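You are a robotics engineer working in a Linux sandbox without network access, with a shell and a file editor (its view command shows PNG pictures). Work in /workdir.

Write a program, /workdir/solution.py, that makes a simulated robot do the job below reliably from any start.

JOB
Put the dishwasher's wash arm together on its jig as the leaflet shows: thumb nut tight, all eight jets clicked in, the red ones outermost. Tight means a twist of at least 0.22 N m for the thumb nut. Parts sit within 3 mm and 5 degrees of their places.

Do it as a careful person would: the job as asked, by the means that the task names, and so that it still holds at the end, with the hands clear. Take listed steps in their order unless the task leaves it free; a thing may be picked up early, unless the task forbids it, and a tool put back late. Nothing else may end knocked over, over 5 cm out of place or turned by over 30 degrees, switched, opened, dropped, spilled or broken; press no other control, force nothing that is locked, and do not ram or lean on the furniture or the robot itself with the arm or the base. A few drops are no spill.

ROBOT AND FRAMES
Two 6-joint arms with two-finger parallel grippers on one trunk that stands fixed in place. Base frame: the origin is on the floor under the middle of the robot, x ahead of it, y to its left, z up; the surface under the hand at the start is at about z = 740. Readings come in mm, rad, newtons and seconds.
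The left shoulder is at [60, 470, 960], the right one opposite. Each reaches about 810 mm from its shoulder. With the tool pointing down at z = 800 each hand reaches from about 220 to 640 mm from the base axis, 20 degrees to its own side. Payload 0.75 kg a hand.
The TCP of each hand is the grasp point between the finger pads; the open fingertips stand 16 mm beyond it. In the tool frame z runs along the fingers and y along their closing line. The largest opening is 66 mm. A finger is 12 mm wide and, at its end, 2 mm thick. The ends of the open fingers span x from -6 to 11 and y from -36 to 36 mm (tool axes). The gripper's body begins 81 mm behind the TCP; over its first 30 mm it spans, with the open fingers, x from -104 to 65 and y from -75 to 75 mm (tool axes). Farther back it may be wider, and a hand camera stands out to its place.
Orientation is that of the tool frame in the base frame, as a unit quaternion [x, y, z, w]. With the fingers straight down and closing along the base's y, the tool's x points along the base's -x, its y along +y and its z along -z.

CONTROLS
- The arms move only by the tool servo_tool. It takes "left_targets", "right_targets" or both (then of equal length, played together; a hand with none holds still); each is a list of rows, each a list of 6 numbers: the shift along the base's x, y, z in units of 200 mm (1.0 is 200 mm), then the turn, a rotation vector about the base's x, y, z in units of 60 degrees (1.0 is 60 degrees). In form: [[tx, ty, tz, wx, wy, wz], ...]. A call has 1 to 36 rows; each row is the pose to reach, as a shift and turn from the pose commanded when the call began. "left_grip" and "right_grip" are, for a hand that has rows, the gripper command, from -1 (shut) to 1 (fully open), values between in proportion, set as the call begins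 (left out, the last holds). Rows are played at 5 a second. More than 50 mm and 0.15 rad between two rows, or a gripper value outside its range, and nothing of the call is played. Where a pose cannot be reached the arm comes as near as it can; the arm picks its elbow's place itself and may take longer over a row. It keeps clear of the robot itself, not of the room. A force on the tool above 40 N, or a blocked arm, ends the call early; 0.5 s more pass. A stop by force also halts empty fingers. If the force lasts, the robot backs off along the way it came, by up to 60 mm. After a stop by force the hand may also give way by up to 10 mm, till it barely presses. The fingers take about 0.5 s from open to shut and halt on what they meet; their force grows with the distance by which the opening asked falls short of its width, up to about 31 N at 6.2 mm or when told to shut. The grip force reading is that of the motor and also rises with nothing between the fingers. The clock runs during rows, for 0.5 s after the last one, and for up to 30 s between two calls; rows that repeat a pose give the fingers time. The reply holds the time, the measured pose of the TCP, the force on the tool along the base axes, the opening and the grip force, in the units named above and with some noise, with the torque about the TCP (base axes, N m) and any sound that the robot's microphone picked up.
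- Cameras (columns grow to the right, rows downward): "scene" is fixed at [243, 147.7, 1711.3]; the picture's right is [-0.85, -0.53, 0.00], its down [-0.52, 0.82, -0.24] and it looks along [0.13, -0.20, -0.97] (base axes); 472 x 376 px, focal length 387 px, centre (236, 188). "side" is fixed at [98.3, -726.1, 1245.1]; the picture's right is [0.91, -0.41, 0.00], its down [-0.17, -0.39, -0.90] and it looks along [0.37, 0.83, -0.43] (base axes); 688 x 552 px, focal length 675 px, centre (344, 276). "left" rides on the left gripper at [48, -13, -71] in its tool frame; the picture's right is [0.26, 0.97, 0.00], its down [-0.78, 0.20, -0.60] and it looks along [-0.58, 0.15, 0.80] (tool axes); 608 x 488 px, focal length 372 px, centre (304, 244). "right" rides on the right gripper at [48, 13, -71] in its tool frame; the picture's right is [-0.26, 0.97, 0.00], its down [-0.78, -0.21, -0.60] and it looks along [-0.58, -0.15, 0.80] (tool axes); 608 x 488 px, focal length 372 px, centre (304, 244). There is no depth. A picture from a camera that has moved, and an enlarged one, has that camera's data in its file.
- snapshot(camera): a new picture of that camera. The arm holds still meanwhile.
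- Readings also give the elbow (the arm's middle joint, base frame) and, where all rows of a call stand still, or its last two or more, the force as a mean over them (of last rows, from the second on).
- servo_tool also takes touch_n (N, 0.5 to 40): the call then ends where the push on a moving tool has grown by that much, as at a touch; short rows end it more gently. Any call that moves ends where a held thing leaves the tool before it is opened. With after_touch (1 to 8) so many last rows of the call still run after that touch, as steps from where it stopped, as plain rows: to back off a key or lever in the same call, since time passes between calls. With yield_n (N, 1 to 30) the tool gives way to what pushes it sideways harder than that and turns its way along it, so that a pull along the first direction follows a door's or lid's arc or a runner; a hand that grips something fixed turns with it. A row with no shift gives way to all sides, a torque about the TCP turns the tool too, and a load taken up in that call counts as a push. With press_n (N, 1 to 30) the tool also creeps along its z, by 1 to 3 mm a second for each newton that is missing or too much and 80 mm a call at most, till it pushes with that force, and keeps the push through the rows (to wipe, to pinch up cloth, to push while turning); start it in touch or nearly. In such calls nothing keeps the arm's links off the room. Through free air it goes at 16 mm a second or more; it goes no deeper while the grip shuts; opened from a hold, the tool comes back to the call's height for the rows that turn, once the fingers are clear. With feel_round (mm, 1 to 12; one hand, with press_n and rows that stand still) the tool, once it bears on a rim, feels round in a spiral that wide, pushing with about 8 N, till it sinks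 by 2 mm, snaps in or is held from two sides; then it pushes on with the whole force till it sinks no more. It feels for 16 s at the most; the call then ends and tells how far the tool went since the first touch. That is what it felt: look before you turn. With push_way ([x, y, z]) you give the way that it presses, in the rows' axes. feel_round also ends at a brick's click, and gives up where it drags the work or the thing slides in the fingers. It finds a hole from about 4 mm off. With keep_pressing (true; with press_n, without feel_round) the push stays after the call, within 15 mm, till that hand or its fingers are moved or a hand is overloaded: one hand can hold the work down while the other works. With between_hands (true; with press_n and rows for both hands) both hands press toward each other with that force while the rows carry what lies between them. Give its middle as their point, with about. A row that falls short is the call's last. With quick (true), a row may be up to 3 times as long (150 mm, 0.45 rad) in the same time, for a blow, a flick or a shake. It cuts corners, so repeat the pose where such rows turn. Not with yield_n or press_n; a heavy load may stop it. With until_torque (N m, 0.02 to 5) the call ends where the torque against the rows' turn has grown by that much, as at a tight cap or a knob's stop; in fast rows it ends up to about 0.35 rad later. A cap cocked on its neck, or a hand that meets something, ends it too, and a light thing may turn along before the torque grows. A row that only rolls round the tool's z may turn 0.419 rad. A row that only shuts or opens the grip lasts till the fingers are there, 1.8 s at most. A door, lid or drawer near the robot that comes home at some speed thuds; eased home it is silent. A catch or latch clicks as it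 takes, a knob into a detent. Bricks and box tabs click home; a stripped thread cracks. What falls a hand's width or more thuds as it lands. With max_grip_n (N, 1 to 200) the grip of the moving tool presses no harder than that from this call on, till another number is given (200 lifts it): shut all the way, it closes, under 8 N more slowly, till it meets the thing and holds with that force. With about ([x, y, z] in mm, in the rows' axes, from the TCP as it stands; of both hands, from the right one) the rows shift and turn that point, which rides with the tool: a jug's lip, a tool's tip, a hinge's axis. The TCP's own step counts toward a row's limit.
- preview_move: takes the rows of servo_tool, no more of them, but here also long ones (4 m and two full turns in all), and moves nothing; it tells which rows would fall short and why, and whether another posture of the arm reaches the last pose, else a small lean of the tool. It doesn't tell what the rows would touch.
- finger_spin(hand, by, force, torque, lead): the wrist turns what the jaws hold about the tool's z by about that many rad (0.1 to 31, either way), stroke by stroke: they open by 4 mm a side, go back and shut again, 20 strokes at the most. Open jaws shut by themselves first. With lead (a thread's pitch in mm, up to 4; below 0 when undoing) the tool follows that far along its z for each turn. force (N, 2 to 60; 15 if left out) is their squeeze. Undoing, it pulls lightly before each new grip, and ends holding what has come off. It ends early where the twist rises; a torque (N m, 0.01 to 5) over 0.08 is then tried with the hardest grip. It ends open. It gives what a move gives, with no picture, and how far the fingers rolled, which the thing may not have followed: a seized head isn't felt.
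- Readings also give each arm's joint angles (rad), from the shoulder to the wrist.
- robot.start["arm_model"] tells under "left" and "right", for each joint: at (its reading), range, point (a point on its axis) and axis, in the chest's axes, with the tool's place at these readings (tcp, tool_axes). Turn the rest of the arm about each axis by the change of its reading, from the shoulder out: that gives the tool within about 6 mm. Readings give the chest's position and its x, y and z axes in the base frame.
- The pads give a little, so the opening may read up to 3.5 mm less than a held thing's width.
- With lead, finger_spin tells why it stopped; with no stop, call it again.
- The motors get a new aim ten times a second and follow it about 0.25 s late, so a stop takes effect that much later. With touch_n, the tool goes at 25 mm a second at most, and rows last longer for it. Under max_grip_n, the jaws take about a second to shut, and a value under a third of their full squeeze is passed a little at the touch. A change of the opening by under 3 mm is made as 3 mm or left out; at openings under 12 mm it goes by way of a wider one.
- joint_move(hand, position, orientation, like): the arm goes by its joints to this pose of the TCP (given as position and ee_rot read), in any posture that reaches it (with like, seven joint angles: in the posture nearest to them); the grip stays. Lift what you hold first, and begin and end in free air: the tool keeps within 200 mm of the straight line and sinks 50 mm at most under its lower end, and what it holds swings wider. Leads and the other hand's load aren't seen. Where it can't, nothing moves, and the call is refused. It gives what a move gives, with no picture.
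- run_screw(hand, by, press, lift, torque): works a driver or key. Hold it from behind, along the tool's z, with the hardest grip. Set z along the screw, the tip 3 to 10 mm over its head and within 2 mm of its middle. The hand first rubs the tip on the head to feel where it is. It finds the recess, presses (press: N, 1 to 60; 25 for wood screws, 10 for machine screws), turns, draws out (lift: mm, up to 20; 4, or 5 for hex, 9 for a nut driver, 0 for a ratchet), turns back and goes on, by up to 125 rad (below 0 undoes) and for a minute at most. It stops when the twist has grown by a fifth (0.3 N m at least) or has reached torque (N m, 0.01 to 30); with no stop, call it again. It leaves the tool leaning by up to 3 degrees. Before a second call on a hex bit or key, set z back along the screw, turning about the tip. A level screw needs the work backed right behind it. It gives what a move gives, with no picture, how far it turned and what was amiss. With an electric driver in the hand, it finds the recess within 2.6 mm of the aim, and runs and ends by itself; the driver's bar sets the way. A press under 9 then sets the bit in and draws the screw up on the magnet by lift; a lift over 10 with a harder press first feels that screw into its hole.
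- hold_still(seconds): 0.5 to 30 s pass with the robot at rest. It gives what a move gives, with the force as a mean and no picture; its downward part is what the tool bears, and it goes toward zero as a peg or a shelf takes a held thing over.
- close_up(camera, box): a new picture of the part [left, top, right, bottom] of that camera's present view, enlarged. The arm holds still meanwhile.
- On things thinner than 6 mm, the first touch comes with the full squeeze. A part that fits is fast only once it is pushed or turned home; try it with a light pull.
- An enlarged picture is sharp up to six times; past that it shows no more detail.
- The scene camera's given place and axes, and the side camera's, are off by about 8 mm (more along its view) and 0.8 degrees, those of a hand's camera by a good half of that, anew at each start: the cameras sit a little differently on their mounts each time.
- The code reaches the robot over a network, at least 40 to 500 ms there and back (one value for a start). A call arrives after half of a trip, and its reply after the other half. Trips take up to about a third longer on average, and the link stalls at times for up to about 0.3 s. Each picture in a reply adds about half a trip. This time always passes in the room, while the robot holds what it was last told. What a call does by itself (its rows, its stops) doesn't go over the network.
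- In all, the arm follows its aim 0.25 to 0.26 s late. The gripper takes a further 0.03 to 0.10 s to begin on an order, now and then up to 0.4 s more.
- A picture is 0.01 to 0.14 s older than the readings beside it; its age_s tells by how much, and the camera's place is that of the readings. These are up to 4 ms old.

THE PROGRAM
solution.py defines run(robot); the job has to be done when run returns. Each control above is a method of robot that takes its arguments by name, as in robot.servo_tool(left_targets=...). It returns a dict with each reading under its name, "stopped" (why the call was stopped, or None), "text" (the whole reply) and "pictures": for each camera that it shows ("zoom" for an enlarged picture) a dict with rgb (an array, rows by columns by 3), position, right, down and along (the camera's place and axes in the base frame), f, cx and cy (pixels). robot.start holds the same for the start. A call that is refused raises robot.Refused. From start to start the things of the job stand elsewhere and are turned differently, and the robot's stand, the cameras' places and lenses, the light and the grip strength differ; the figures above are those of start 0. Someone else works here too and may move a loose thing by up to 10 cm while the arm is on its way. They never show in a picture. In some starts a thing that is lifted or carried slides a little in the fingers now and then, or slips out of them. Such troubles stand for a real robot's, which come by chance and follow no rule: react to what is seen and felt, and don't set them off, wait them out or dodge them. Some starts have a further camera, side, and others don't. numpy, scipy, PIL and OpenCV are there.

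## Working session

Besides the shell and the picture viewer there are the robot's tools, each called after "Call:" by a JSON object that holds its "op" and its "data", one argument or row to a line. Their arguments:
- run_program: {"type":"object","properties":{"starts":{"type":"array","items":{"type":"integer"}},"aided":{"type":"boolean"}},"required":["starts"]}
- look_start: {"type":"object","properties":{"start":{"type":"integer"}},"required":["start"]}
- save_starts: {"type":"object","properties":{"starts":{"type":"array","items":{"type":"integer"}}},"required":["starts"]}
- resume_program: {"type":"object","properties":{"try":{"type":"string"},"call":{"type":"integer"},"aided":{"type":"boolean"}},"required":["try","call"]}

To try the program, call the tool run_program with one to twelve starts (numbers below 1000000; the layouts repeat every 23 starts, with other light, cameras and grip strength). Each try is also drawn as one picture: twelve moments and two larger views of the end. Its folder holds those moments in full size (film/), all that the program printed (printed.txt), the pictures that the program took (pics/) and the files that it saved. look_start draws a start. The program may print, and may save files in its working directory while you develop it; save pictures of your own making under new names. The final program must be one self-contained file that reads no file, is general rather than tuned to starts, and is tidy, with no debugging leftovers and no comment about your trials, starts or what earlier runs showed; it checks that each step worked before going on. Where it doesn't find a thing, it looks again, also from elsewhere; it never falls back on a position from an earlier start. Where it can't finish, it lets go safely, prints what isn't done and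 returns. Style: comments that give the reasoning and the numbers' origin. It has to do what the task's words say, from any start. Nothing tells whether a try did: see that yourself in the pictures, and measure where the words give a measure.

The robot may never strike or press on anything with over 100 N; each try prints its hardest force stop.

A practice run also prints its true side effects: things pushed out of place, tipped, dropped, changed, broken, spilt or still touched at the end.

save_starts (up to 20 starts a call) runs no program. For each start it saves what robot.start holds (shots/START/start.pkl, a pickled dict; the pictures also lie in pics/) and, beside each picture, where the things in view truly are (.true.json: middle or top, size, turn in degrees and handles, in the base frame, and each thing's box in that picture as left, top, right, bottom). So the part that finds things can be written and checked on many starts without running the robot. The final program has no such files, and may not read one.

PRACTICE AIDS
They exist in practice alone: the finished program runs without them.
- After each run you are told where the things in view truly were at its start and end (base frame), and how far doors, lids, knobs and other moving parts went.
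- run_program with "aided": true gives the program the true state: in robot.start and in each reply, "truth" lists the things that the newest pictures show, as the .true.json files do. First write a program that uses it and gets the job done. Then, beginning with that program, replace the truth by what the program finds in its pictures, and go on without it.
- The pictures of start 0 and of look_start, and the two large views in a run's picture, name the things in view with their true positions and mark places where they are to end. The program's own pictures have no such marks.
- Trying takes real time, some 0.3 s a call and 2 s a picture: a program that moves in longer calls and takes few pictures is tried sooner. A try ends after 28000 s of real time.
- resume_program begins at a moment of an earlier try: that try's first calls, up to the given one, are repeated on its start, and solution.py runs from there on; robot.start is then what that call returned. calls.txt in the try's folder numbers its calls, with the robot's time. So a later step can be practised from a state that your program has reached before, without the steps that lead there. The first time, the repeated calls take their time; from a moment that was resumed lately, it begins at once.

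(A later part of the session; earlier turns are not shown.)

```bash
cd /workdir; cat src/p1_base.py src/p2_shapes.py
```

```text
import copy

import cv2
import numpy as np
from scipy.spatial import ConvexHull
from scipy.spatial.transform import Rotation

X_AXIS, Y_AXIS, UP = np.eye(3)
DEG = np.pi / 180


def log(*a, **k): pass
def state(*a, **k): pass
def checkpoint(*a, **k): pass


# ---------------------------------------------------------------- poses (4 x 4 matrices, mm)

def unit(v):
    return np.asarray(v, float) / (np.linalg.norm(v) + 1e-12)


def turn(vector):
    """Rotation matrix of a rotation vector."""
    return cv2.Rodrigues(np.array(vector, float).reshape(3))[0]


def turn_of(R):
    """Rotation vector of a rotation matrix."""
    return Rotation.from_matrix(R).as_rotvec()


def angle_between(a, b):
    return float(np.arccos(np.clip(unit(a) @ unit(b), -1, 1)))


def heading(angle):
    return np.array([np.cos(angle), np.sin(angle), 0.0])


def pose(p=(0, 0, 0), R=None):
    T = np.eye(4)
    T[:3, 3] = p
    if R is not None:
        T[:3, :3] = R
    return T


def inverse(T):
    return pose(-T[:3, :3].T @ T[:3, 3], T[:3, :3].T)


def apply(T, points):
    return np.asarray(points, float) @ T[:3, :3].T + T[:3, 3]


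def nudged(T, step):
    """T shifted by step[:3] and turned about its own origin by step[3:] (outer axes)."""
    return pose(T[:3, 3] + step[:3], turn(step[3:]) @ T[:3, :3])


def shifted(T, shift):
    return pose(T[:3, 3] + shift, T[:3, :3])


def step_between(A, B):
    """The step for which nudged(A, step) is B."""
    return np.r_[B[:3, 3] - A[:3, 3], turn_of(B[:3, :3] @ A[:3, :3].T)]


def turned_about(T, point, vector):
    R = turn(vector)
    return pose(point + R @ (T[:3, 3] - point), R @ T[:3, :3])


def axes_along(z, y=None):
    """Right-handed axes with this z, and a y as near to the given one as can be."""
    z = unit(z)
    if y is None:
        y = np.cross(UP, z) if abs(z[2]) < 0.9 else Y_AXIS
    x = unit(np.cross(y, z))
    return np.column_stack([x, np.cross(z, x), z])


# ---------------------------------------------------------------- shapes of the things

class Shape:
    """What a thing shows (edges, sampled each mm) and what it fills (convex solids)."""

    def __init__(self):
        self.edges = np.zeros((0, 7))      # point, tangent, count along the edge
        self.cones = []                    # (z0, r0, z1, r1): their outline depends on the eye
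        self.solids = []                   # planes (n, d), inside where n.x + d < 0
        self.hulls = []                    # the corners of each solid
        self.corners = np.zeros((0, 3))

    def line(self, a, b):
        self.edges = np.vstack([self.edges, line_samples(a, b)])
        return self

    def circle(self, z, r, x=0.0, y=0.0):
        n = max(12, int(2 * np.pi * r))
        a = np.arange(n) * 2 * np.pi / n
        self.edges = np.vstack([self.edges, np.column_stack(
            [x + r * np.cos(a), y + r * np.sin(a), np.full(n, z), -np.sin(a), np.cos(a), 0 * a, np.arange(n)])])
        return self

    def rectangle(self, z, hx, hy, x=0.0, rounding=0.0):
        for s in (-1, 1):
            self.line([x - hx + rounding, s * hy, z], [x + hx - rounding, s * hy, z])
            self.line([x + s * hx, rounding - hy, z], [x + s * hx, hy - rounding, z])
        return self

    def hull(self, points):
        planes = ConvexHull(points).equations
        self.solids.append(planes[np.unique(np.round(planes, 4), axis=0, return_index=True)[1]])
        self.hulls.append(points)
        self.corners = np.vstack(self.hulls)
        self.low, self.high = self.corners.min(0), self.corners.max(0)
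        return self

    def box(self, xs, ys, zs):
        return self.hull(np.array([[x, y, z] for x in xs for y in ys for z in zs], float))

    def lathe(self, profile, rims):
        """A round, convex piece about z from (z, radius) pairs; rims lists those that show as a circle."""
        a = np.arange(16) * np.pi / 8
        self.hull(np.array([[r * np.cos(t), r * np.sin(t), z] for z, r in profile for t in a]))
        self.cones += [(*low, *high) for low, high in zip(profile, profile[1:])]
        for i in rims:
            self.circle(*profile[i])
        return self

    def skin(self, spacing):
        """Points all over its surface."""
        points = []
        for corners in self.hulls:
            for a, b, c in corners[ConvexHull(corners).simplices]:
                n = int(2 * max(np.linalg.norm([a - b, b - c, c - a], axis=1)) / spacing) + 1
                i, j = np.triu_indices(n + 1)
                points.append(a + np.outer(i, b - a) / n + np.outer(n - j, c - a) / n)
        points = np.vstack(points)
        return np.vstack([self.corners, points[np.unique(np.round(points / spacing), axis=0, return_index=True)[1]]])

    def samples(self, eye):
        """All edge samples as seen from eye (own frame): the fixed ones and the round outlines."""
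        out = [self.edges]
        for z0, r0, z1, r1 in self.cones:
            cosine = (r0 + (r1 - r0) / (z1 - z0) * (eye[2] - z0)) / (np.hypot(*eye[:2]) + 1e-9)
            if abs(cosine) < 1:
                for s in (-1, 1):
                    u = heading(np.arctan2(eye[1], eye[0]) + s * np.arccos(cosine))
                    out.append(line_samples(r0 * u + z0 * UP, r1 * u + z1 * UP))
        return np.vstack(out)


def line_samples(a, b):
    a, b = np.array(a, float), np.array(b, float)
    n = max(1, int(np.linalg.norm(b - a)))
    k = np.arange(n)
    return np.column_stack([a + np.outer((k + 0.5) / n, b - a), np.tile(unit(b - a), (n, 1)), k])


# The dimensions (mm) were measured on enlarged pictures of the parts. Each thing has its origin
# in the middle of its underside, a jet in the middle of its head's cylinder, z from stem to tip.
HUB_TOP, FLANGE, BAR, ARM_HEIGHT, RING_HEIGHT, SPINDLE_TOP = 30.0, 8.0, 18.0, 28.0, 12.0, 91.3
BLUE_HOLES, RED_HOLES = (-118, -82, -46, 46, 82, 118), (-154, 154)
JET_RADIUS, JET_END, JET_SHOULDER, JET_TIP = 8.5, -16.5, -6.5, 11.5


def jig_shape():
    s = Shape().box((-114.2, 114.2), (-34.4, 34.4), (0, 6)).rectangle(6, 114.2, 34.4)
    s.lathe([(6, 20), (HUB_TOP, 20)], [1]).lathe([(HUB_TOP, 4.9), (90, 4.9), (SPINDLE_TOP, 4)], [0, 2])
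    for x in (-98, 98):
        s.box((x - 4.3, x + 4.3), (-23, 23), (6, 37.5)).rectangle(6, 4.3, 23, x)
        for side in (-1, 1):
            s.circle(8, 3.9, np.sign(x) * 60, side * 25)
            s.hull(np.array([[x + dx, side * y, z] for dx in (-4.3, 4.3) for y in (16.6, 23) for z in (37.5, 45)]
                            + [[x + dx, side * y, 51.4] for dx in (-2.5, 2.5) for y in (20.5, 23)]))
            for dx in (-4.3, 4.3):
                s.line([x + dx, side * 23, 6], [x + dx, side * 23, 45])
                s.line([x + dx, side * 16.6, 37.5], [x + dx, side * 16.6, 45])
            s.line([x + side * 4.3, -16.6, 37.5], [x + side * 4.3, 16.6, 37.5])
    return s


def arm_shape():
    s = Shape().box((-172, 172), (-16, 16), (0, BAR)).rectangle(BAR, 172, 15.8, rounding=8)
    s.lathe([(BAR, 15.8), (ARM_HEIGHT, 15.8)], [1]).circle(ARM_HEIGHT - 1, 9.5)
    for x in BLUE_HOLES + RED_HOLES:
        s.circle(BAR, 6.05 if x in RED_HOLES else 4.63, x)
    return s


def drainer_shape():
    s = Shape().box((-90, 90), (-42, 42), (0, 16)).rectangle(16, 90, 42).rectangle(0, 90, 42)
    for x in (-70.5, -23.5, 23.5, 70.5):       # the holes that look the same either way round
        s.circle(16, 5.03, x, np.sign(x) * 23.5)
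    return s


def jet_shape(stem):
    return (Shape().lathe([(JET_END, stem - 1.38), (JET_END + 2.5, stem), (JET_SHOULDER, stem)], [0])
            .lathe([(JET_SHOULDER, JET_RADIUS), (6.5, JET_RADIUS), (JET_TIP, 5.0)], [0, 1, 2]))


SHAPES = {
    "jig": jig_shape(),
    "wash arm": arm_shape(),
    "drainer": drainer_shape(),
    "mat": Shape().box((-256, 256), (-190, 190), (-3, -1)).rectangle(0, 256, 190, rounding=16),
    "tray": Shape().box((-63, 63), (-53, 53), (0, 31)),
    "bush": Shape().lathe([(0, 17), (FLANGE, 17)], [0, 1]).lathe([(FLANGE, 9), (32.6, 9), (34, 7.8)], [1])
    .circle(34, 5.3),
    "thrust ring": Shape().lathe([(0, 16), (RING_HEIGHT, 16)], [0, 1]).circle(RING_HEIGHT, 6.1),
    "thumb nut": Shape().lathe([(0, 11), (6, 11)], [0]).lathe([(6, 17), (18, 16.8)], [0, 1]).circle(17.3, 5.6),
    "blue jet": jet_shape(4.5),
    "red jet": jet_shape(6.05),
}


def finger_corners(gap, side, back):
    """Corners of a finger's section, back mm behind its end, in the tool frame.

    The finger is a wedge; the slopes were fitted to its outline in the hand camera."""
    return np.array([[x, side * (gap / 2 + y), 16 - back]
                     for x in (FINGER_X - 5 - 0.384 * back, FINGER_X + 5 + 0.192 * back)
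                     for y in (0.108 * back - 0.07, 1.4 + 0.445 * back)])


FINGER_X = 4.2


def finger_shape(gap):
    s = Shape()
    for side in (-1, 1):
        end, middle, root = (finger_corners(gap, side, back) for back in (0, 42, 58))
        s.hull(np.vstack([end, middle]))
        # The rounded root bulges toward the camera; it only hides, its outline isn't used.
        s.hull(np.vstack([middle] + [root + [dx, 0, dz] for dx in (0, 9) for dz in (4, -14)]))
        s.line(end[0], middle[0]).line(end[3], middle[3]).line(end[0], end[2]).line(end[1], end[3])
    return s


def hand_skins():
    """Points on one finger (shut, on the +y side) and on the rest of the hand, in the tool frame.

    The body's boxes were read off pictures of the hand: rail, wrist, the block at -x, the camera."""
    finger = Shape().hull(np.vstack([finger_corners(0, 1, back) for back in (0, 30)])).skin(2.5)
    root = Shape().hull(np.vstack([finger_corners(0, 1, back) for back in (30, 52)])).box((-22, 24), (4, 28), (-70, -36))
    body = (Shape().box((-24, 24), (-76, 76), (-102, -66)).box((-30, 26), (-32, 32), (-215, -102))
            .box((-108, -60), (-24, 24), (-140, -92)).box((-60, -30), (-20, 20), (-140, -108))
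            .box((24, 66), (-24, 24), (-94, -66)))
    return np.vstack([finger, root.skin(7)]), body.skin(11)


FINGER_SKIN, BODY_SKIN = hand_skins()


class Thing:
    def __init__(self, kind, T, shape=None):
        self.kind, self.T, self.shape = kind, T, shape or SHAPES[kind]
        self.fitted = False                # sits in its place of the assembly

    @property
    def p(self):
        return self.T[:3, 3]

    @property
    def axis(self):
        return self.T[:3, 2]

    def moved(self, T):
        """A stand-in of this thing at another pose."""
        return Thing(self.kind, T, self.shape)

    def ball(self):
        low, high = self.shape.low, self.shape.high
        return apply(self.T, (low + high) / 2), np.linalg.norm(high - low) / 2

    def distance(self, points):
        """About how far the points are outside it (below 0: inside)."""
        local = apply(inverse(self.T), points)
        return np.min([(local @ P[:, :3].T + P[:, 3]).max(-1) for P in self.shape.solids], axis=0)
```

```bash
cd /workdir; cat src/p4_arm.py
```

```text
# ---------------------------------------------------------------- the arms

class Trouble(Exception):
    """A step didn't work out; whoever catches it looks again and tries anew."""


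class Rethink(Trouble):
    """A closer look has spoilt a plan; the map is still good."""


def about(axis, angle):
    """Rotation matrices about x, y or z (0, 1, 2), for one angle or many."""
    angle = np.asarray(angle, float)
    R = np.zeros(angle.shape + (3, 3))
    i, j = (axis + 1) % 3, (axis + 2) % 3
    R[..., axis, axis] = 1
    R[..., i, i] = R[..., j, j] = np.cos(angle)
    R[..., j, i], R[..., i, j] = np.sin(angle), -np.sin(angle)
    return R


JOINTS = [0, 1, 3, 4, 5, 6]            # of the seven readings; the third joint doesn't move


class Kinematics:
    """Waist, shoulder, elbow and a wrist of three joints that meet in a point.

    The angles are: the arm's bearing, the upper arm's lean, the elbow's bend (0: straight),
    forearm roll, wrist pitch and tool roll. Sizes and ranges come from the robot's arm model."""

    def __init__(self, start, hand):
        model = start["arm_model"][hand]
        shoulder, elbow, wrist = (np.array(model["point"][i]) for i in (1, 3, 5))
        self.shoulder = shoulder + start["chest position"]
        self.upper, self.fore = np.linalg.norm(elbow - shoulder), np.linalg.norm(wrist - elbow)
        self.tool = np.linalg.norm(model["tcp"] - wrist)
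        crank = angle_between(elbow - shoulder, UP) * np.sign(model["at"][1] + 0.2) - model["at"][1]
        self.zero = np.array([0, crank, -crank, 0, 0, 0])
        mirror = np.sign(model["axis"][0][2])
        self.signs = np.array([mirror, 1, 1, mirror, 1, mirror])
        self.low, self.high = np.array(model["range"])[JOINTS].T + self.zero
        # A straight elbow or wrist counts as an end, too: there the joints race for a small move.
        self.low[[2, 3, 4]], self.high[3] = (0.2, -2.2, 0.15), 2.2
        self.high[1] -= 0.04               # the shoulder's command has to lead it by that much on the way down

    def from_readings(self, angles, position):
        """The angles as read (to 0.5 mrad), made finer by the position, which is read to 0.1 mm."""
        q = np.array(angles)[JOINTS] * self.signs + self.zero
        J = self.jacobian(q)[:3]
        return q + J.T @ np.linalg.solve(J @ J.T + 100 ** 2 * np.eye(3), position - self.forward(q)[0][:3, 3])

    def forward(self, q):
        """The tool's pose, and a point on each joint's axis with that axis."""
        waist = about(2, q[0])
        fore = waist @ about(1, q[1] + q[2] - np.pi / 2)
        rolled = fore @ about(0, q[3])
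        hand = rolled @ about(1, q[4]) @ about(0, q[5])
        elbow = self.shoulder + self.upper * (waist @ about(1, q[1]))[:, 2]
        wrist = elbow + self.fore * fore[:, 0]
        T = pose(wrist + self.tool * hand[:, 0], hand[:, ::-1] * [-1, 1, 1])
        return (T, np.array([self.shoulder, self.shoulder, elbow, wrist, wrist, wrist]),
                np.array([UP, waist[:, 1], waist[:, 1], fore[:, 0], rolled[:, 1], hand[:, 0]]))

    def jacobian(self, q):
        T, points, axes = self.forward(q)
        return np.vstack([np.cross(axes, T[:3, 3] - points).T, axes.T])

    def joints(self, T):
        """The angles for one tool pose or many, with the elbow up and the wrist pitched down."""
        R = T[..., :3, :3]
        v = T[..., :3, 3] - self.tool * R[..., 2] - self.shoulder
        far = np.linalg.norm(v, axis=-1)
        bend = np.arccos(np.clip((far ** 2 - self.upper ** 2 - self.fore ** 2) / (2 * self.upper * self.fore), -1, 1))
        lean = np.arccos(v[..., 2] / far) - np.arctan2(self.fore * np.sin(bend), self.upper + self.fore * np.cos(bend))
        bearing = np.arctan2(v[..., 1], v[..., 0])
        fore = about(2, bearing) @ about(1, lean + bend - np.pi / 2)
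        W = np.swapaxes(fore, -1, -2) @ (R[..., ::-1] * [1, 1, -1])
        return np.stack([bearing, lean, bend, np.arctan2(W[..., 1, 0], -W[..., 2, 0]),
                         np.arccos(np.clip(W[..., 0, 0], -1, 1)), np.arctan2(W[..., 0, 1], W[..., 0, 2])], axis=-1)

    def slack(self, q):
        """The least angle left to a joint's end."""
        return np.minimum(q - self.low, self.high - q).min(-1)

    def deck_room(self, q):
        """How far the hand is from the deck that the arms stand on. Previews of moves put the zone that
        the robot keeps out of at 122 mm before and 135 mm below the shoulders; 4 mm are added."""
        finger = FINGER_SKIN + 20 * Y_AXIS
        points = apply(self.forward(q)[0], np.vstack([BODY_SKIN, finger, finger * [1, -1, 1]]))
        return ((points - self.shoulder)[:, [0, 2]] - [126, -131]).max(1).min()


class Calibration:
    """Learns from pictures how the true tool pose differs from the one that the motors report.

    A Kalman filter over: an offset of each joint, of the tool, of the arm's foot, sag in
    proportion to reach, and a small rest that holds only near the posture where it was seen."""

    SPREAD = np.r_[[0.02, 0.02, 0.02, 0.04, 0.04, 0.04], [2, 2, 2, 0.01, 0.01], [15, 15, 10, 0.012, 0.012],
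                   [0.004, 0.004, 0.004], [0.4, 0.4, 0.4, 0.0015, 0.0015, 0.0015]]

    def __init__(self, kinematics):
        self.kinematics = kinematics
        self.x, self.P, self.last = np.zeros(len(self.SPREAD)), np.diag(self.SPREAD ** 2), None

    def kept(self, q):
        return 0.0 if self.last is None else np.exp(-np.linalg.norm(q - self.last) / 0.7)

    def effects(self, q):
        T, points, axes = self.kinematics.forward(q)
        p, R, J = T[:3, 3], T[:3, :3], self.kinematics.jacobian(q)
        foot = np.block([[np.eye(3), np.cross(np.eye(3)[:2], p - points[0]).T], [np.zeros((3, 3)), np.eye(3)[:, :2]]])
        lever = (np.cross(p - points, -UP) * axes).sum(1) / [1, 500, 300, 200, 200, 1]
        return np.hstack([J, np.kron(np.eye(2), R)[:, :5], foot, (J * lever)[:, [1, 2, 4]], np.eye(6)])

    def state_at(self, q):
        fade = np.r_[np.ones(len(self.x) - 6), np.full(6, self.kept(q))]
        return self.x * fade, self.P * np.outer(fade, fade) + np.diag((1 - fade ** 2) * self.SPREAD ** 2)

    def error(self, q):
        return self.effects(q) @ self.state_at(q)[0]

    def doubt(self, q):
        """Covariance of the true tool pose."""
        A = self.effects(q)
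        return A @ self.state_at(q)[1] @ A.T

    def loosen(self, share):
        """Takes back some of the trust in what was learnt."""
        self.P = self.P + np.diag((share * self.SPREAD) ** 2)

    def learn(self, q, change, covariance):
        """Takes in a fit that began at the expected pose, with doubt(q) as its prior."""
        A, (x, P) = self.effects(q), self.state_at(q)
        S = A @ P @ A.T
        gain = P @ A.T @ np.linalg.inv(S)
        self.x, self.P, self.last = x + gain @ change, P - gain @ (S - covariance) @ gain.T, q


def nominal_mount(hand):
    """The hand camera in the tool frame, as the robot's description gives it."""
    s = 1 if hand == "right" else -1
    axes = [[-0.256 * s, 0.967, 0], [-0.776, -0.205 * s, -0.597], [-0.577, -0.153 * s, 0.802]]
    return pose([48, 12.7 * s, -71], Rotation.from_matrix(np.transpose(axes)).as_matrix())


# A joint stays put till its command leads it by about this much (rad; from slow moves to and fro).
PLAY = np.array([2.5, 16, 6, 2, 2, 3]) / 1000
STIFFNESS = np.array([250, 275, 390, 61, 135, 40]) * 1000.0      # N mm a rad, from pushes on the jig
TOUCH = 4.5                            # N; in free air the joints' friction reads as up to 2.5
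STILL = np.array([0.4, 1.5, 0.8, 2, 2, 4]) / 1000      # less than this is no move of a joint


def eased(rows):
    """Shares of a way, one a row, that start and end gently and go 1 / rows of it at the fastest."""
    n = int(np.pi / 2 * rows) + 1
    return 0.5 - 0.5 * np.cos(np.pi * np.arange(1, n + 1) / n)


class Arm:
    """One arm. All poses that go in and out are true ones, in the frame of the table's map."""

    def __init__(self, robot, hand):
        self.robot, self.hand, self.reply = robot, hand, robot.start
        self.kinematics = Kinematics(robot.start, hand)
        self.calibration = Calibration(self.kinematics)
        self.mount, self.mount_known = nominal_mount(hand), False
        self.lead = np.zeros(6)            # how far the command is ahead of the joints
        self.side = np.zeros(6)            # the way that each joint moved last
        self.held, self.hold, self.in_hand = None, None, None
        self.parked = self.calibrated = self.snapped = False

    # --- readings

    def reading(self, name):
        return self.reply[f"{self.hand}_{name}"]

    @property
    def gap(self):
        return self.reading("finger_gap")

    @property
    def q(self):
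        return self.kinematics.from_readings(self.reading("joint angles"), self.reading("position"))

    @property
    def T(self):
        return self.pose_at(self.q)

    def pose_at(self, q):
        return nudged(self.kinematics.forward(q)[0], self.calibration.error(q))

    def joints_for(self, T):
        q = self.kinematics.joints(T)
        for _ in range(3):
            error = self.calibration.error(q)
            q = self.kinematics.joints(pose(T[:3, 3] - error[:3], turn(-error[3:]) @ T[:3, :3]))
        return q

    def holds(self):
        """Whether the fingers are still on the thing; the pads give by up to 3.5 mm."""
        return self.held is not None and self.gap > self.hold.width - 5

    def masks(self):
        """What hides the bench from the hand's camera."""
        fingers = Thing("fingers", self.T, finger_shape(self.gap))
        return [fingers] + ([self.held.moved(self.T @ self.in_hand)] if self.held else [])

    # --- moving

    def send(self, commands, **options):
        """Plays joint commands as rows, from the command that stands; returns why it stopped, if so."""
        base = self.q + self.lead
        options = {f"{self.hand}_grip" if k == "grip" else k: v for k, v in options.items()}
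        for i in range(0, len(commands), 20):
            start = self.kinematics.forward(base)[0]
            rows = [(step_between(start, self.kinematics.forward(c)[0]) / np.repeat([200, np.pi / 3], 3)).tolist()
                    for c in commands[i:i + 20]]
            self.reply = self.robot.servo_tool(**{f"{self.hand}_targets": rows}, **options)
            self.snapped |= any(line.startswith("heard") and "snap" in line for line in self.reply["text"].splitlines())
            if self.reply["stopped"]:
                self.lead = np.zeros(6)
                return self.reply["stopped"]
            base = commands[i:i + 20][-1]
        self.lead = np.clip(base - self.q, -0.2, 0.2)
        return None

    def filled(self, commands):
        """The commands with others put in between, to keep each row within the robot's 50 mm and 0.15 rad."""
        out, waiting = [self.q + self.lead], commands[::-1]
        while waiting:
            step = step_between(self.kinematics.forward(out[-1])[0], self.kinematics.forward(waiting[-1])[0])
            n = int(max(np.linalg.norm(step[:3]) / 47, np.linalg.norm(step[3:]) / 0.14, np.abs(waiting[-1] - out[-1]).max() / 0.3))
            if n:
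                waiting.append(out[-1] + (waiting[-1] - out[-1]) / (n + 1))
            else:
                out.append(waiting.pop())
        return out[1:]

    def follow(self, path, wait=1, play=1.0, **options):
        """Moves through joint angles, one a row. A joint that turns back is led through its play."""
        before, side, commands = self.q, self.side, []
        for q in path:
            side = np.where(np.abs(q - before) > STILL, np.sign(q - before), side)
            commands.append(q + self.lead + play * PLAY * (side - self.side))
            before = q
        stop = self.send(self.filled(commands + commands[-1:] * wait), **options)
        self.side = side
        if stop:
            raise Trouble(f"the {self.hand} arm was stopped: {stop}")

    def nearest_joints(self, T):
        return np.clip(self.joints_for(T), self.kinematics.low + 0.01, self.kinematics.high - 0.01)

    def line(self, start, T, mm=12.0, rad=0.07):
        """Joint angles along the straight way from start to T."""
        step = step_between(start, T)
        shares = eased(max(np.linalg.norm(step[:3]) / mm, np.linalg.norm(step[3:]) / rad))
        return [self.nearest_joints(nudged(start, step * share)) for share in shares]

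    def sweep(self, start, q):
        """Joint angles along the straight way in joint space, at up to 40 mm or 0.13 rad a row."""
        rates = [self.kinematics.jacobian(start + share * (q - start)) @ (q - start) for share in (0.2, 0.5, 0.8)]
        rows = max(max(np.linalg.norm(r[:3]) / 55, np.linalg.norm(r[3:]) / 0.17) for r in rates)
        return [start + share * (q - start) for share in eased(rows)]

    def move(self, T, mm=12.0, **options):
        """Goes straight to T through free air; it ends some millimetres off."""
        self.follow(self.line(self.T, T, mm), **options)

    def step(self, change):
        """A small step (see nudged). The joints' own jolts loosen them, so half the play is enough."""
        q, lead, side = self.q, self.lead, self.side
        weight = np.repeat([1, 40], 3)         # a degree of lean counts as 0.7 mm
        J = self.kinematics.jacobian(q) * weight[:, None]
        wanted, downward = np.linalg.solve(J, weight * change), np.linalg.solve(J, np.r_[-UP, 0, 0, 0])
        # On the way down the wrist makes a small correction rather than that the shoulder or elbow turn back.
        free = (PLAY < 0.005) | (wanted * downward > 0) | (np.abs(wanted) > 0.012) | (change[2] > 0)
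        wanted[free], wanted[~free] = np.linalg.lstsq(J[:, free], weight * change, rcond=None)[0], 0
        self.follow([q + wanted], wait=0, play=0.5)
        stuck = (np.abs(self.q - q) < 2 * STILL) & (PLAY > 0.01)
        self.side = np.where(stuck, np.clip(side + (self.lead - lead) / PLAY, -1, 1), self.side)

    def steer(self, T, drop):
        """One step toward T, down by drop at most. Each new aim is about 0.4 mm off at random, so
        the step takes out only 0.6 of the error; that holds the tool within about 0.6 mm of its line."""
        change = 0.6 * step_between(self.T, T)
        change[2] = max(1.25 * change[2], -drop)
        self.step(change)

    def reach(self, T, within=0.9, drop=5.0):
        """Comes down to T from some millimetres over it, with the sideways error taken out on the way."""
        for _ in range(10):
            miss = step_between(self.T, T)
            aside = np.hypot(*miss[:2])
            if aside < 1.5 * within and abs(miss[2]) < within:
                break
            log('   r', miss[:3], np.array(self.reading('wrist_force')), (self.lead * 1000).round(), self.side)
            self.steer(T, drop if aside < 1.5 - miss[2] / 4 else 1.0)
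        log('reach', _, step_between(self.T, T) * [1, 1, 1, 57, 57, 57])
        if np.linalg.norm((self.T - T)[:3, 3]) > 3 + within:
            raise Trouble(f"the {self.hand} hand doesn't get to its place")

    def press(self, T, point, force, seated=-np.inf):
        """Goes down the vertical through T against up to that force at the point (tool frame), till a snap
        or till it bears on something less than seated mm over T. Then eases off; returns the hardest push.

        A command straight below would push sideways about as hard, so each joint gets its share of the load."""
        def loaded(load):
            return self.kinematics.jacobian(self.q).T @ np.r_[load, np.cross(self.T[:3, :3] @ point, load)] / STIFFNESS

        hardest = 0.0
        for count in range(40):
            felt, miss = np.array(self.reading("wrist_force")), step_between(self.T, T)
            hardest, change = max(hardest, felt[2]), 0.4 * miss * [1, 1, 0, 1, 1, 1]
            if self.snapped or felt[2] > (TOUCH + 0.5 if -miss[2] < seated else force - 1.5) or miss[2] > 7:
                break
            if felt[2] < TOUCH - 1:
                self.step(change - np.r_[0, 0, np.clip(-miss[2] / 2, 2, 3 + 3 * count), 0, 0, 0])
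            else:
                change[5] += 0.008 * (-1) ** count         # a slight twist to and fro frees a wedge
                steering = np.linalg.solve(self.kinematics.jacobian(self.q), change)
                if self.send([self.q + self.lead + steering + loaded(np.r_[0.3 * felt[:2], -min(force - felt[2], 6)])]):
                    return force
            log('press', state(self, T, True))
        self.send([self.q + self.lead + loaded(0.75 * felt)])
        log('eased', state(self, T, True))
        return hardest

    def grip(self, gap, force=200, wait=4):
        """Asks for an opening (mm; 0 shuts with the given force) while the arm stays as it is."""
        self.send([self.q + self.lead] * wait, grip=float(np.clip(gap / 33 - 1, -1, 1)), max_grip_n=force)

    def view(self):
        return View(self.robot.snapshot(camera=self.hand)["pictures"][self.hand], self.T @ self.mount)

    def find_mount(self):
        """Finds where the camera sits on the hand, from the fingers' outlines at several openings."""
        sights = {}
        for gap in (8, 22, 36, 50):
            self.grip(gap)
            view = self.view()
            sights[view] = [Thing("fingers", pose(), finger_shape(self.gap))]
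        views, results = tuple(sights), []
        # The cameras are said to be off by some mm and half a degree: start from several places.
        for shift in [np.zeros(3), *(3 * s * self.mount[:3, k] for s in (-1, 1) for k in (0, 1))]:
            for view in views:
                view.T = shifted(self.mount, shift)
            support = fit(sights, {views: np.diag([3, 3, 3, 0.008, 0.008, 0.008])}, WIDE)[0]
            results.append((np.mean([share for share, _ in support.values()]), views[0].T))
        log('mount', self.hand, [round(r[0], 2) for r in results], step_between(self.mount, max(results, key=lambda r: r[0])[1]) * [1, 1, 1, 57, 57, 57])
        score, mount = max(results, key=lambda r: r[0])
        if score < 0.5:
            raise Trouble(f"the {self.hand} fingers aren't seen clearly")
        self.mount, self.mount_known = mount, True
```

```bash
cd /workdir; cat src/p3_vision.py src/p5_survey.py
```

```text
# ---------------------------------------------------------------- seeing: fitting shapes to edges

class View:
    """A picture with its camera, whose pose T has the columns right, down, along."""

    def __init__(self, picture, T=None):
        self.rgb, self.f = picture["rgb"], picture["f"]
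        self.centre = np.array([picture["cx"], picture["cy"]]) - 0.5
        self.size = np.array(self.rgb.shape[1::-1])
        axes = np.column_stack([picture[k] for k in ("right", "down", "along")])
        self.given = pose(picture["position"], Rotation.from_matrix(axes).as_matrix())
        self.T = self.given if T is None else T
        # The root of the brightness makes edges in shade count about as much as those in glare.
        self.image = cv2.GaussianBlur(16 * np.sqrt(self.rgb.astype(np.float32) + 8), (0, 0), 0.8)

    def project(self, points):
        v = apply(inverse(self.T), points)
        return v[..., :2] / np.maximum(v[..., 2:], 1.0) * self.f + self.centre

    def shows(self, points, border=4):
        uv = self.project(points)
        return ((uv > border) & (uv < self.size - 1 - border)).all(-1) & ((points - self.T[:3, 3]) @ self.T[:3, 2] > 10)

    def ray(self, uv):
        return unit(self.T[:3, :3] @ np.r_[(np.asarray(uv) - self.centre) / self.f, 1])

    def on_level(self, uv, z):
        ray = self.ray(uv)
        return self.T[:3, 3] + ray * (z - self.T[2, 3]) / ray[2]

    def pixels(self, image, uv):
        uv = uv.astype(np.float32)
        return cv2.remap(image, uv[..., 0], uv[..., 1], cv2.INTER_LINEAR, borderMode=cv2.BORDER_REPLICATE)


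def hidden(eye, points, things, grow=-0.3):
    """Which points lie behind one of the things, these taken as grow mm larger."""
    out = np.zeros(len(points), bool)
    rays = points - eye
    for thing in things:
        centre, radius = thing.ball()
        along = np.clip(rays @ (centre - eye) / (rays * rays).sum(1), 0, 1)
        near = np.flatnonzero(~out & (np.linalg.norm(eye + along[:, None] * rays - centre, axis=1) < radius + 2))
        if not len(near):
            continue
        start, way = apply(inverse(thing.T), eye), rays[near] @ thing.T[:3, :3]
        for P in thing.shape.solids:
            rate = way @ P[:, :3].T + 1e-12
            t = -(P[:, :3] @ start + P[:, 3] - grow) / rate
            out[near] |= np.where(rate < 0, t, 0).max(1).clip(0) < np.where(rate > 0, t, 1).min(1).clip(None, 1)
    return out


def visible_edges(view, thing, others, masks=(), spacing=4.0):
    """The thing's edge samples (own frame) that the view shows, about spacing px apart.

    masks are things of less sure outline (the own hand); they hide a little more."""
    eye = view.T[:3, 3]
    E = thing.shape.samples(apply(inverse(thing.T), eye))
    E = E[view.shows(apply(thing.T, E[:, :3]))]
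    if not len(E):
        return E
    points = apply(thing.T, E[:, :3])
    per_mm = np.linalg.norm(view.project(points + E[:, 3:6] @ thing.T[:3, :3].T) - view.project(points), axis=1)
    keep = E[:, 6] % np.maximum(1, np.round(spacing / (per_mm + 1e-6))) == 0
    E, points = E[keep], points[keep]
    return E[~(hidden(eye, points, [thing] + [t for t in others if t is not thing]) | hidden(eye, points, masks, 0.8))]


def edge_geometry(view, thing, E):
    """Pixels and picture normals of edge samples, their points, and px along the normal per mm."""
    points = apply(thing.T, E[:, :3])
    uv = view.project(points)
    tangent = view.project(points + 0.05 * E[:, 3:6] @ thing.T[:3, :3].T) - uv
    normal = tangent[:, ::-1] * [-1, 1] / (np.linalg.norm(tangent, axis=1)[:, None] + 1e-12)
    depth = (points - view.T[:3, 3]) @ view.T[:3, 2]
    slope = np.column_stack([normal * view.f, -((uv - view.centre) * normal).sum(1)]) / depth[:, None]
    return uv, normal, points, slope @ view.T[:3, :3].T


def nearest_edge(view, uv, normal, spread):
    """Offset (px) along each normal to the likeliest edge of the picture, and trust in it (0 to 1)."""
    d = np.arange(-2.5 * spread - 1.5, 2.5 * spread + 1.6, 0.5)
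    line = uv[:, None] + d[:, None] * normal[:, None]
    sideways = 1.5 * normal[:, None, ::-1] * [-1, 1]
    left, middle, right = (view.pixels(view.image, line + k * sideways) for k in (-1, 0, 1))
    profile = (left + middle + right) / 3
    across = np.linalg.norm(profile[:, 2:] - profile[:, :-2], axis=2)
    # An edge that runs another way than the model's changes sideways, too, and counts less.
    strength = (across - 0.5 * np.linalg.norm(right - left, axis=2)[:, 1:-1] / 3)[:, 1:-1]
    d = d[2:-2]
    peak = (across[:, 1:-1] >= across[:, 2:]) & (across[:, 1:-1] > across[:, :-2])
    score = peak * np.clip(strength - 2, 0, 30) * np.exp(-0.5 * (d / spread) ** 2)
    row, best = np.arange(len(uv)), score.argmax(1)
    a, b, c = (across[row, best + k] for k in range(3))
    offset = d[best] + np.clip(0.25 * (a - c) / np.minimum(a - 2 * b + c, -1e-6), -0.5, 0.5)
    return offset, np.clip((strength[row, best] - 2.5) / 8, 0, 1) * (score.max(1) > 0)


EDGE_NOISE = 0.8       # px; twice the scatter, since neighbouring samples share their errors
FINE = (3, 2, 1.4, 1.2)
WIDE = (8, 7, 6, 5, 4) + FINE


def fit(sights, free, spreads=FINE, others=(), masks=()):
    """Moves cameras and things till the things' edges lie on the pictures' edges.

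    sights maps each view to the things in it; others and masks only hide. free maps a thing, or a
    tuple of views from one camera, to its 6 x k matrix of likely errors: the columns are steps (see
    nudged) of one standard deviation. Returns each thing's support (the share of its visible samples
    that lie on an edge, and their number) and the covariances."""
    slots, size = {}, 0
    for key, basis in free.items():
        slots[key], size = slice(size, size + basis.shape[1]), size + basis.shape[1]
    movers = {key: key if isinstance(key, tuple) else (key,) for key in free}
    first = {key: movers[key][0].T for key in free}
    x, H = np.zeros(size), np.eye(size)
    for count, spread in enumerate(spreads):
        if count == 0 or spread == FINE[1]:
            pairs = [(v, t, visible_edges(v, t, [*things, *others], masks)) for v, things in sights.items() for t in things]
            pairs = [pair for pair in pairs if len(pair[2])]
        H, g, tally = np.eye(size), -x, {t: np.zeros(2) for things in sights.values() for t in things}
        for view, thing, E in pairs:
            uv, normal, points, slope = edge_geometry(view, thing, E)
            offset, trust = nearest_edge(view, uv, normal, spread)
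            tally[thing] += [((np.abs(offset) < 1.3) * np.minimum(1, 3 * trust)).sum(), len(E)]
            weight = trust / (1 + (offset / (0.8 * spread)) ** 2) ** 2 / max(EDGE_NOISE, 0.5 * spread) ** 2
            J = np.zeros((len(E), size))
            for key, basis in free.items():
                sign = 1 if key is thing else -1 if view in movers[key] else 0
                if sign:
                    lever = points - movers[key][0].T[:3, 3]
                    J[:, slots[key]] = sign * np.hstack([slope, np.cross(lever, slope)]) @ basis
            H += J.T @ (J * weight[:, None])
            g = g + J.T @ (weight * offset)
        if size:
            x = x + np.linalg.solve(H, g)
        for key, basis in free.items():
            for mover in movers[key]:
                mover.T = nudged(first[key], basis @ x[slots[key]])
    covariance = np.linalg.inv(H)
    return ({t: (n[0] / max(n[1], 1), int(n[1])) for t, n in tally.items()},
            {key: basis @ covariance[slots[key], slots[key]] @ basis.T for key, basis in free.items()})


def loose(shift, spin=0.0, tilt=0.0, rise=0.0):
    """Likely errors of a thing on a level surface (mm and rad), for fit."""
    return np.diag([shift, shift, rise, tilt, tilt, spin])


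def direction_field(image, shrink, blur):
    """Edge directions as (cos 2a, sin 2a), near 1 long on any clear edge, shrunk and blurred."""
    gx, gy = (cv2.Sobel(image, cv2.CV_32F, *k, scale=0.125) for k in ((1, 0), (0, 1)))
    xx, yy, xy = (gx * gx).sum(2), (gy * gy).sum(2), (gx * gy).sum(2)
    field = np.dstack([xx - yy, 2 * xy]) / (xx + yy + 40)[..., None]
    return cv2.GaussianBlur(cv2.resize(field, None, fx=1 / shrink, fy=1 / shrink, interpolation=cv2.INTER_AREA),
                            (0, 0), blur)


def direction_template(uv, normal, shape, weight=1.0):
    template = np.zeros((*shape, 2), np.float32)
    at = np.round(uv).astype(int)
    ok = ((at >= 0) & (at < shape[::-1])).all(1)
    value = np.column_stack([normal[:, 0] ** 2 - normal[:, 1] ** 2, 2 * normal[:, 0] * normal[:, 1]]) * weight
    np.add.at(template, (at[ok, 1], at[ok, 0]), value[ok])
    return template


def rough_camera_poses(view, things, masks, reach, count=3):
    """Camera poses, turned by up to reach (rad) and moved along the view, under which the edges agree best."""
    parts = [edge_geometry(view, t, E) for t in things for E in [visible_edges(view, t, things, masks)] if len(E)]
    if not parts:
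        return []
    uv, normal, points = (np.vstack([part[k] for part in parts]) for k in range(3))
    depth = np.median((points - view.T[:3, 3]) @ view.T[:3, 2])
    field, pad = direction_field(view.image, 4, 0.8), int(reach * view.f / 4) + 2
    padded = cv2.copyMakeBorder(field, pad, pad, pad, pad, cv2.BORDER_CONSTANT)
    found = []
    for spin in np.arange(-int(reach / 0.025), int(reach / 0.025) + 1) * 0.025:
        Q = turn(spin * UP)[:2, :2]
        for scale in (0.94, 0.97, 1, 1.03, 1.06):
            at = (scale * (uv - view.centre) @ Q.T + view.centre + 0.5) / 4 - 0.5
            score = cv2.matchTemplate(padded, direction_template(at, normal @ Q.T, field.shape[:2]), cv2.TM_CCORR)
            _, best, _, place = cv2.minMaxLoc(score)
            found.append((best, spin, scale, (np.array(place) - pad) * 4 / view.f))
    return [view.T @ pose([0, 0, depth * (1 - 1 / scale)], turn([0, 0, -spin]) @ turn([dv, -du, 0]))
            for _, spin, scale, (du, dv) in sorted(found, key=lambda f: -f[0])[:count]]


# ---------------------------------------------------------------- finding the things

TABLE = 741.0          # the mat's level in the map; the calibration takes up any difference
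AREA = ((190, 790), (-400, 540))       # x and y of the bench as far as either arm could work on it


def mosaic(robot, camera, area, mm_per_px=0.7):
    """One sharp picture of an area of the bench, put together from enlargements of a fixed camera."""
    whole = View(robot.start["pictures"][camera])
    (x0, x1), (y0, y1) = area
    grid = np.array([[x, y, TABLE + z] for x in np.linspace(x0, x1, 25) for y in np.linspace(y0, y1, 25) for z in (0, 60)])
    uv = whole.project(grid[whole.shows(grid, 0)]) + 0.5
    zoom = float(np.clip(np.linalg.norm(grid.mean(0) - whole.T[:3, 3]) / whole.f / mm_per_px, 1, 6))
    low, high, tile = uv.min(0), uv.max(0), whole.size / zoom
    size = np.ceil((high - low) * zoom).astype(int)
    centre = (whole.centre + 0.5 - low) * zoom
    total, weight = np.zeros((*size[::-1], 3), np.float32), np.zeros(size[::-1], np.float32)
    # Tiles overlap a little and fade into each other, so that their seams make no edges.
    fade = np.outer(*(np.minimum(np.minimum(np.arange(n), np.arange(n)[::-1]), 12) for n in whole.size[::-1]))
    counts = np.maximum(1, np.ceil((high - low) / tile / 0.95)).astype(int)
    for i, j in np.ndindex(*counts):
        middle = low + (np.array([i, j]) + 0.5) * (high - low) / counts
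        if not (np.abs(uv - middle) < tile / 2).all(1).any():
            continue
        corner = np.clip(middle - tile / 2, 0, whole.size - tile)
        part = robot.close_up(camera=camera, box=np.r_[corner, corner + tile].tolist())["pictures"]["zoom"]
        k = zoom * whole.f / part["f"]
        M = np.column_stack([k * np.eye(2), centre - 0.5 - k * (np.array([part["cx"], part["cy"]]) - 0.5)])
        share = cv2.warpAffine(fade.astype(np.float32), M, tuple(size))
        total += share[..., None] * cv2.warpAffine(part["rgb"], M, tuple(size), flags=cv2.INTER_CUBIC,
                                                    borderMode=cv2.BORDER_REPLICATE)
        weight += share
    rgb = (total / np.maximum(weight, 1e-6)[..., None]).round().astype(np.uint8)
    return View({**robot.start["pictures"][camera], "rgb": rgb, "f": zoom * whole.f, "cx": centre[0], "cy": centre[1]})


def colour_mask(view, kind):
    """Where the picture has this kind's colour. Ratios bear up under any light; 12 quiets dark grain."""
    r, g, b = np.moveaxis(cv2.GaussianBlur(view.rgb.astype(np.float32), (0, 0), 1.0) + 12, 2, 0)
    if kind == "blue jet":
        return (b > 1.28 * g) & (b > 1.5 * r)
    if kind in ("red jet", "tray"):
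        return (r > 1.75 * g) & (r > 1.75 * b)
    if kind == "thumb nut":
        return (r > 1.6 * b) & (g > 1.35 * b) & (r > g)
    if kind == "mat":
        return (g > 1.12 * r) & (g > b)
    return np.maximum(np.maximum(r, g), b) < 1.45 * np.minimum(np.minimum(r, g), b)


def silhouette(view, things, box=None):
    """Which pixels (of the box left, top, right, bottom) the things cover."""
    left, top, right, bottom = (0, 0, *view.size) if box is None else box
    out = np.zeros((bottom - top, right - left), np.uint8)
    for thing in things:
        for corners in thing.shape.hulls:
            uv = np.clip(view.project(apply(thing.T, corners)) - [left, top], -4000, 4000)
            cv2.fillConvexPoly(out, cv2.convexHull(np.round(16 * uv).astype(np.int32)), 1, shift=4)
    return out > 0


def colour_share(view, thing, mask, others=()):
    """How much of what the view shows of the thing has the mask's colour, and how many pixels that is."""
    uv = view.project(apply(thing.T, thing.shape.corners))
    box = np.r_[np.clip(uv.min(0), 0, view.size - 2), np.clip(uv.max(0) + 1, 1, view.size)].astype(int)
    box[2:] = np.maximum(box[2:], box[:2] + 1)
    shown = silhouette(view, [thing], box) & ~silhouette(view, others, box)
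    return mask[box[1]:box[3], box[0]:box[2]][shown].sum() / max(shown.sum(), 1), int(shown.sum())


def level_grid(area, level):
    """Points a mm apart over an area at a height above the bench; x runs along the rows."""
    x, y = np.meshgrid(np.arange(*area[0], 1.0), np.arange(*area[1], 1.0))
    return np.dstack([x, y, np.full_like(x, TABLE + level)])


def find_patch(view, kind, area, level):
    """The mat or the tray: the rectangle round the largest patch of its colour, or None."""
    points = level_grid(area, level)
    mask = view.pixels(colour_mask(view, kind).astype(np.uint8), view.project(points)) * view.shows(points)
    mask = cv2.morphologyEx(mask, cv2.MORPH_CLOSE, np.ones((5, 5)))
    mask = cv2.morphologyEx(mask, cv2.MORPH_OPEN, np.ones((25, 25)))        # drops what is as small as a jet
    outlines = cv2.findContours(mask, cv2.RETR_EXTERNAL, cv2.CHAIN_APPROX_SIMPLE)[0]
    if not outlines:
        return None
    largest = max(outlines, key=cv2.contourArea)
    middle, (length, width), yaw = cv2.minAreaRect(np.vstack(outlines) if kind == "mat" else largest)
    return Thing(kind, pose(np.r_[points[0, 0, :2] + middle, TABLE], turn((yaw + 90 * (width > length)) * DEG * UP)))


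def outline_matches(view, kind, area, level, yaws, count):
    """Poses on the bench at which the edges that this kind has at that level best match the picture."""
    points = level_grid(area, level)
    field = direction_field(view.pixels(view.image, view.project(points)), 2, 0.8)
    field *= view.shows(points[::2, ::2])[:field.shape[0], :field.shape[1], None]
    E = SHAPES[kind].edges
    E = E[(np.abs(E[:, 2] - level) < 2.5) & (np.abs(E[:, 5]) < 0.1)]
    best, turns = np.full(field.shape[:2], -1, np.float32), np.zeros(field.shape[:2])
    for yaw in yaws:
        R = turn(yaw * UP)
        at = (E[:, :3] @ R.T)[:, :2] / 2
        half = np.ceil(np.abs(at).max(0)).astype(int)
        template = direction_template(at + half, np.cross(UP, E[:, 3:6] @ R.T), 2 * half[::-1] + 1, 1 / len(E))
        padded = cv2.copyMakeBorder(field, half[1], half[1], half[0], half[0], cv2.BORDER_CONSTANT)
        score = cv2.matchTemplate(padded, template, cv2.TM_CCORR)
        turns[score > best], best = yaw, np.maximum(score, best)
    found = []
    for _ in range(count):
        u, v = cv2.minMaxLoc(best)[3]
        found.append(pose(points[2 * v, 2 * u] + [0.5, 0.5, -level], turn(turns[v, u] * UP)))
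        cv2.circle(best, (u, v), 4, -1, -1)
    return found


# For each kind: the level of its plainest edges, and the turns (degrees) to try.
SEARCHES = {"jig": (6, np.arange(0, 180, 2)), "drainer": (16, np.arange(0, 180, 3)),
            "wash arm": (BAR, np.arange(0, 180, 1.5)), "thumb nut": (18, [0]), "bush": (FLANGE, [0]),
            "thrust ring": (RING_HEIGHT, [0])}
ROUND, JETS = ("bush", "thrust ring", "thumb nut"), {"blue jet": 6, "red jet": 2}


def level_under(point, things):
    """Height of what a small thing would rest on there: the jig's plate, the drainer or the bench."""
    for thing in things:
        height = {"jig": 6, "drainer": 16}.get(thing.kind)
        if height and thing.distance(np.r_[point[:2], TABLE + 3]) < 0:
            return TABLE + height
    return TABLE


def find_thing(view, kind, area, known, masks=()):
    """The likeliest thing of this kind that isn't one of the known ones, or None."""
    level, yaws = SEARCHES[kind]
    mask, brightness = colour_mask(view, kind), view.rgb.mean(2)
    # Ring and bush have no hue; the one is darker than the bench as a whole, the other lighter.
    mask &= {"thrust ring": brightness < np.median(brightness), "bush": brightness > np.median(brightness)}.get(kind, True)
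    best, best_score = None, 0.5
    for T in outline_matches(view, kind, area, level, np.array(yaws) * DEG, 12 if kind in ROUND else 3):
        if kind in ROUND:
            floor = level_under(T[:3, 3], known)
            T[:3, 3] = view.on_level(view.project(T[:3, 3] + level * UP), floor + level) - level * UP
        thing = Thing(kind, T)
        if any(t.distance(thing.p + (level + 1) * UP) < 0 for t in known):
            continue
        score, count = fit({view: [thing]}, {thing: loose(4, 0.03)}, (4, 3) + FINE, known, masks)[0][thing]
        if kind in ROUND:
            score *= min(1, colour_share(view, thing, mask, masks)[0] / 0.6)
        if count > 15 and score > best_score:
            best, best_score = thing, score
    return best


def lying(kind, point, yaw):
    return Thing(kind, pose(point, axes_along(heading(yaw))))


def jet_freedom(jet, shift=2.0):
    """Likely errors of a jet that lies or stands on something; it may also rest aslant on an edge."""
    basis = np.zeros((6, 5))
    basis[:3, :3], basis[3:, 3:] = np.diag([shift, shift, 0.5]), jet.T[:3, :2] * [0.2, 0.05]
    return basis


def find_jets(view, kind, area, known, masks=()):
    """All jets of this colour but the known ones, the thickest patch of colour first."""
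    mask = colour_mask(view, kind)
    same = [t for t in known if t.kind == kind or (kind, t.kind) == ("red jet", "tray")]
    mask &= ~cv2.dilate(silhouette(view, same).astype(np.uint8), np.ones((7, 7))).astype(bool)
    mask = cv2.morphologyEx(mask.astype(np.uint8), cv2.MORPH_CLOSE, np.ones((3, 3)))
    found = []
    for _ in range(40):
        _, radius, _, peak = cv2.minMaxLoc(cv2.distanceTransform(mask, cv2.DIST_L2, 5))
        if radius < 4:
            break
        floor = level_under(view.on_level(peak, TABLE + 11), known)
        centre = view.on_level(peak, floor + JET_RADIUS)
        px_per_mm = view.f / max((centre - view.T[:3, 3]) @ view.T[:3, 2], 1)
        jet = None
        if 4.5 < radius / px_per_mm < 11.5 and all(low < c < high for c, (low, high) in zip(centre, area)):
            guesses = [lying(kind, centre + shift * heading(yaw), yaw)
                       for yaw in np.arange(24) * np.pi / 12 for shift in (-3, 0, 3)]
            for way, height in ((UP, -JET_END), (-UP, JET_TIP), (UP, -JET_SHOULDER)):
                guesses.append(Thing(kind, pose(view.on_level(peak, floor + height), axes_along(way))))
            jet = best_jet(view, guesses, mask > 0, known + found, masks)
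        if jet:
            found.append(jet)
            mask[cv2.dilate(silhouette(view, [jet]).astype(np.uint8), np.ones((5, 5))) > 0] = 0
        cv2.circle(mask, peak, int(radius) + 2, 0, -1)
    return found


def best_jet(view, guesses, mask, others, masks):
    """Refines the guesses that cover the most colour and the least else; returns the best, or None."""
    def cover(jet):
        share, count = colour_share(view, jet, mask)
        return count * (share - 0.45)

    best, best_score = None, 0.0
    guesses = sorted(guesses, key=cover, reverse=True)
    tried = []
    for jet in guesses:
        if len(tried) == 3:
            break
        if all(angle_between(jet.axis, axis) > 0.9 for axis in tried):
            tried.append(jet.axis)
            support = fit({view: [jet]}, {jet: jet_freedom(jet)}, FINE, others, masks)[0][jet][0]
            score = cover(jet) * (1 + support)
            if score > best_score and support > 0.5 and colour_share(view, jet, mask, masks)[0] > 0.55:
                best, best_score = jet, score
    return best
```

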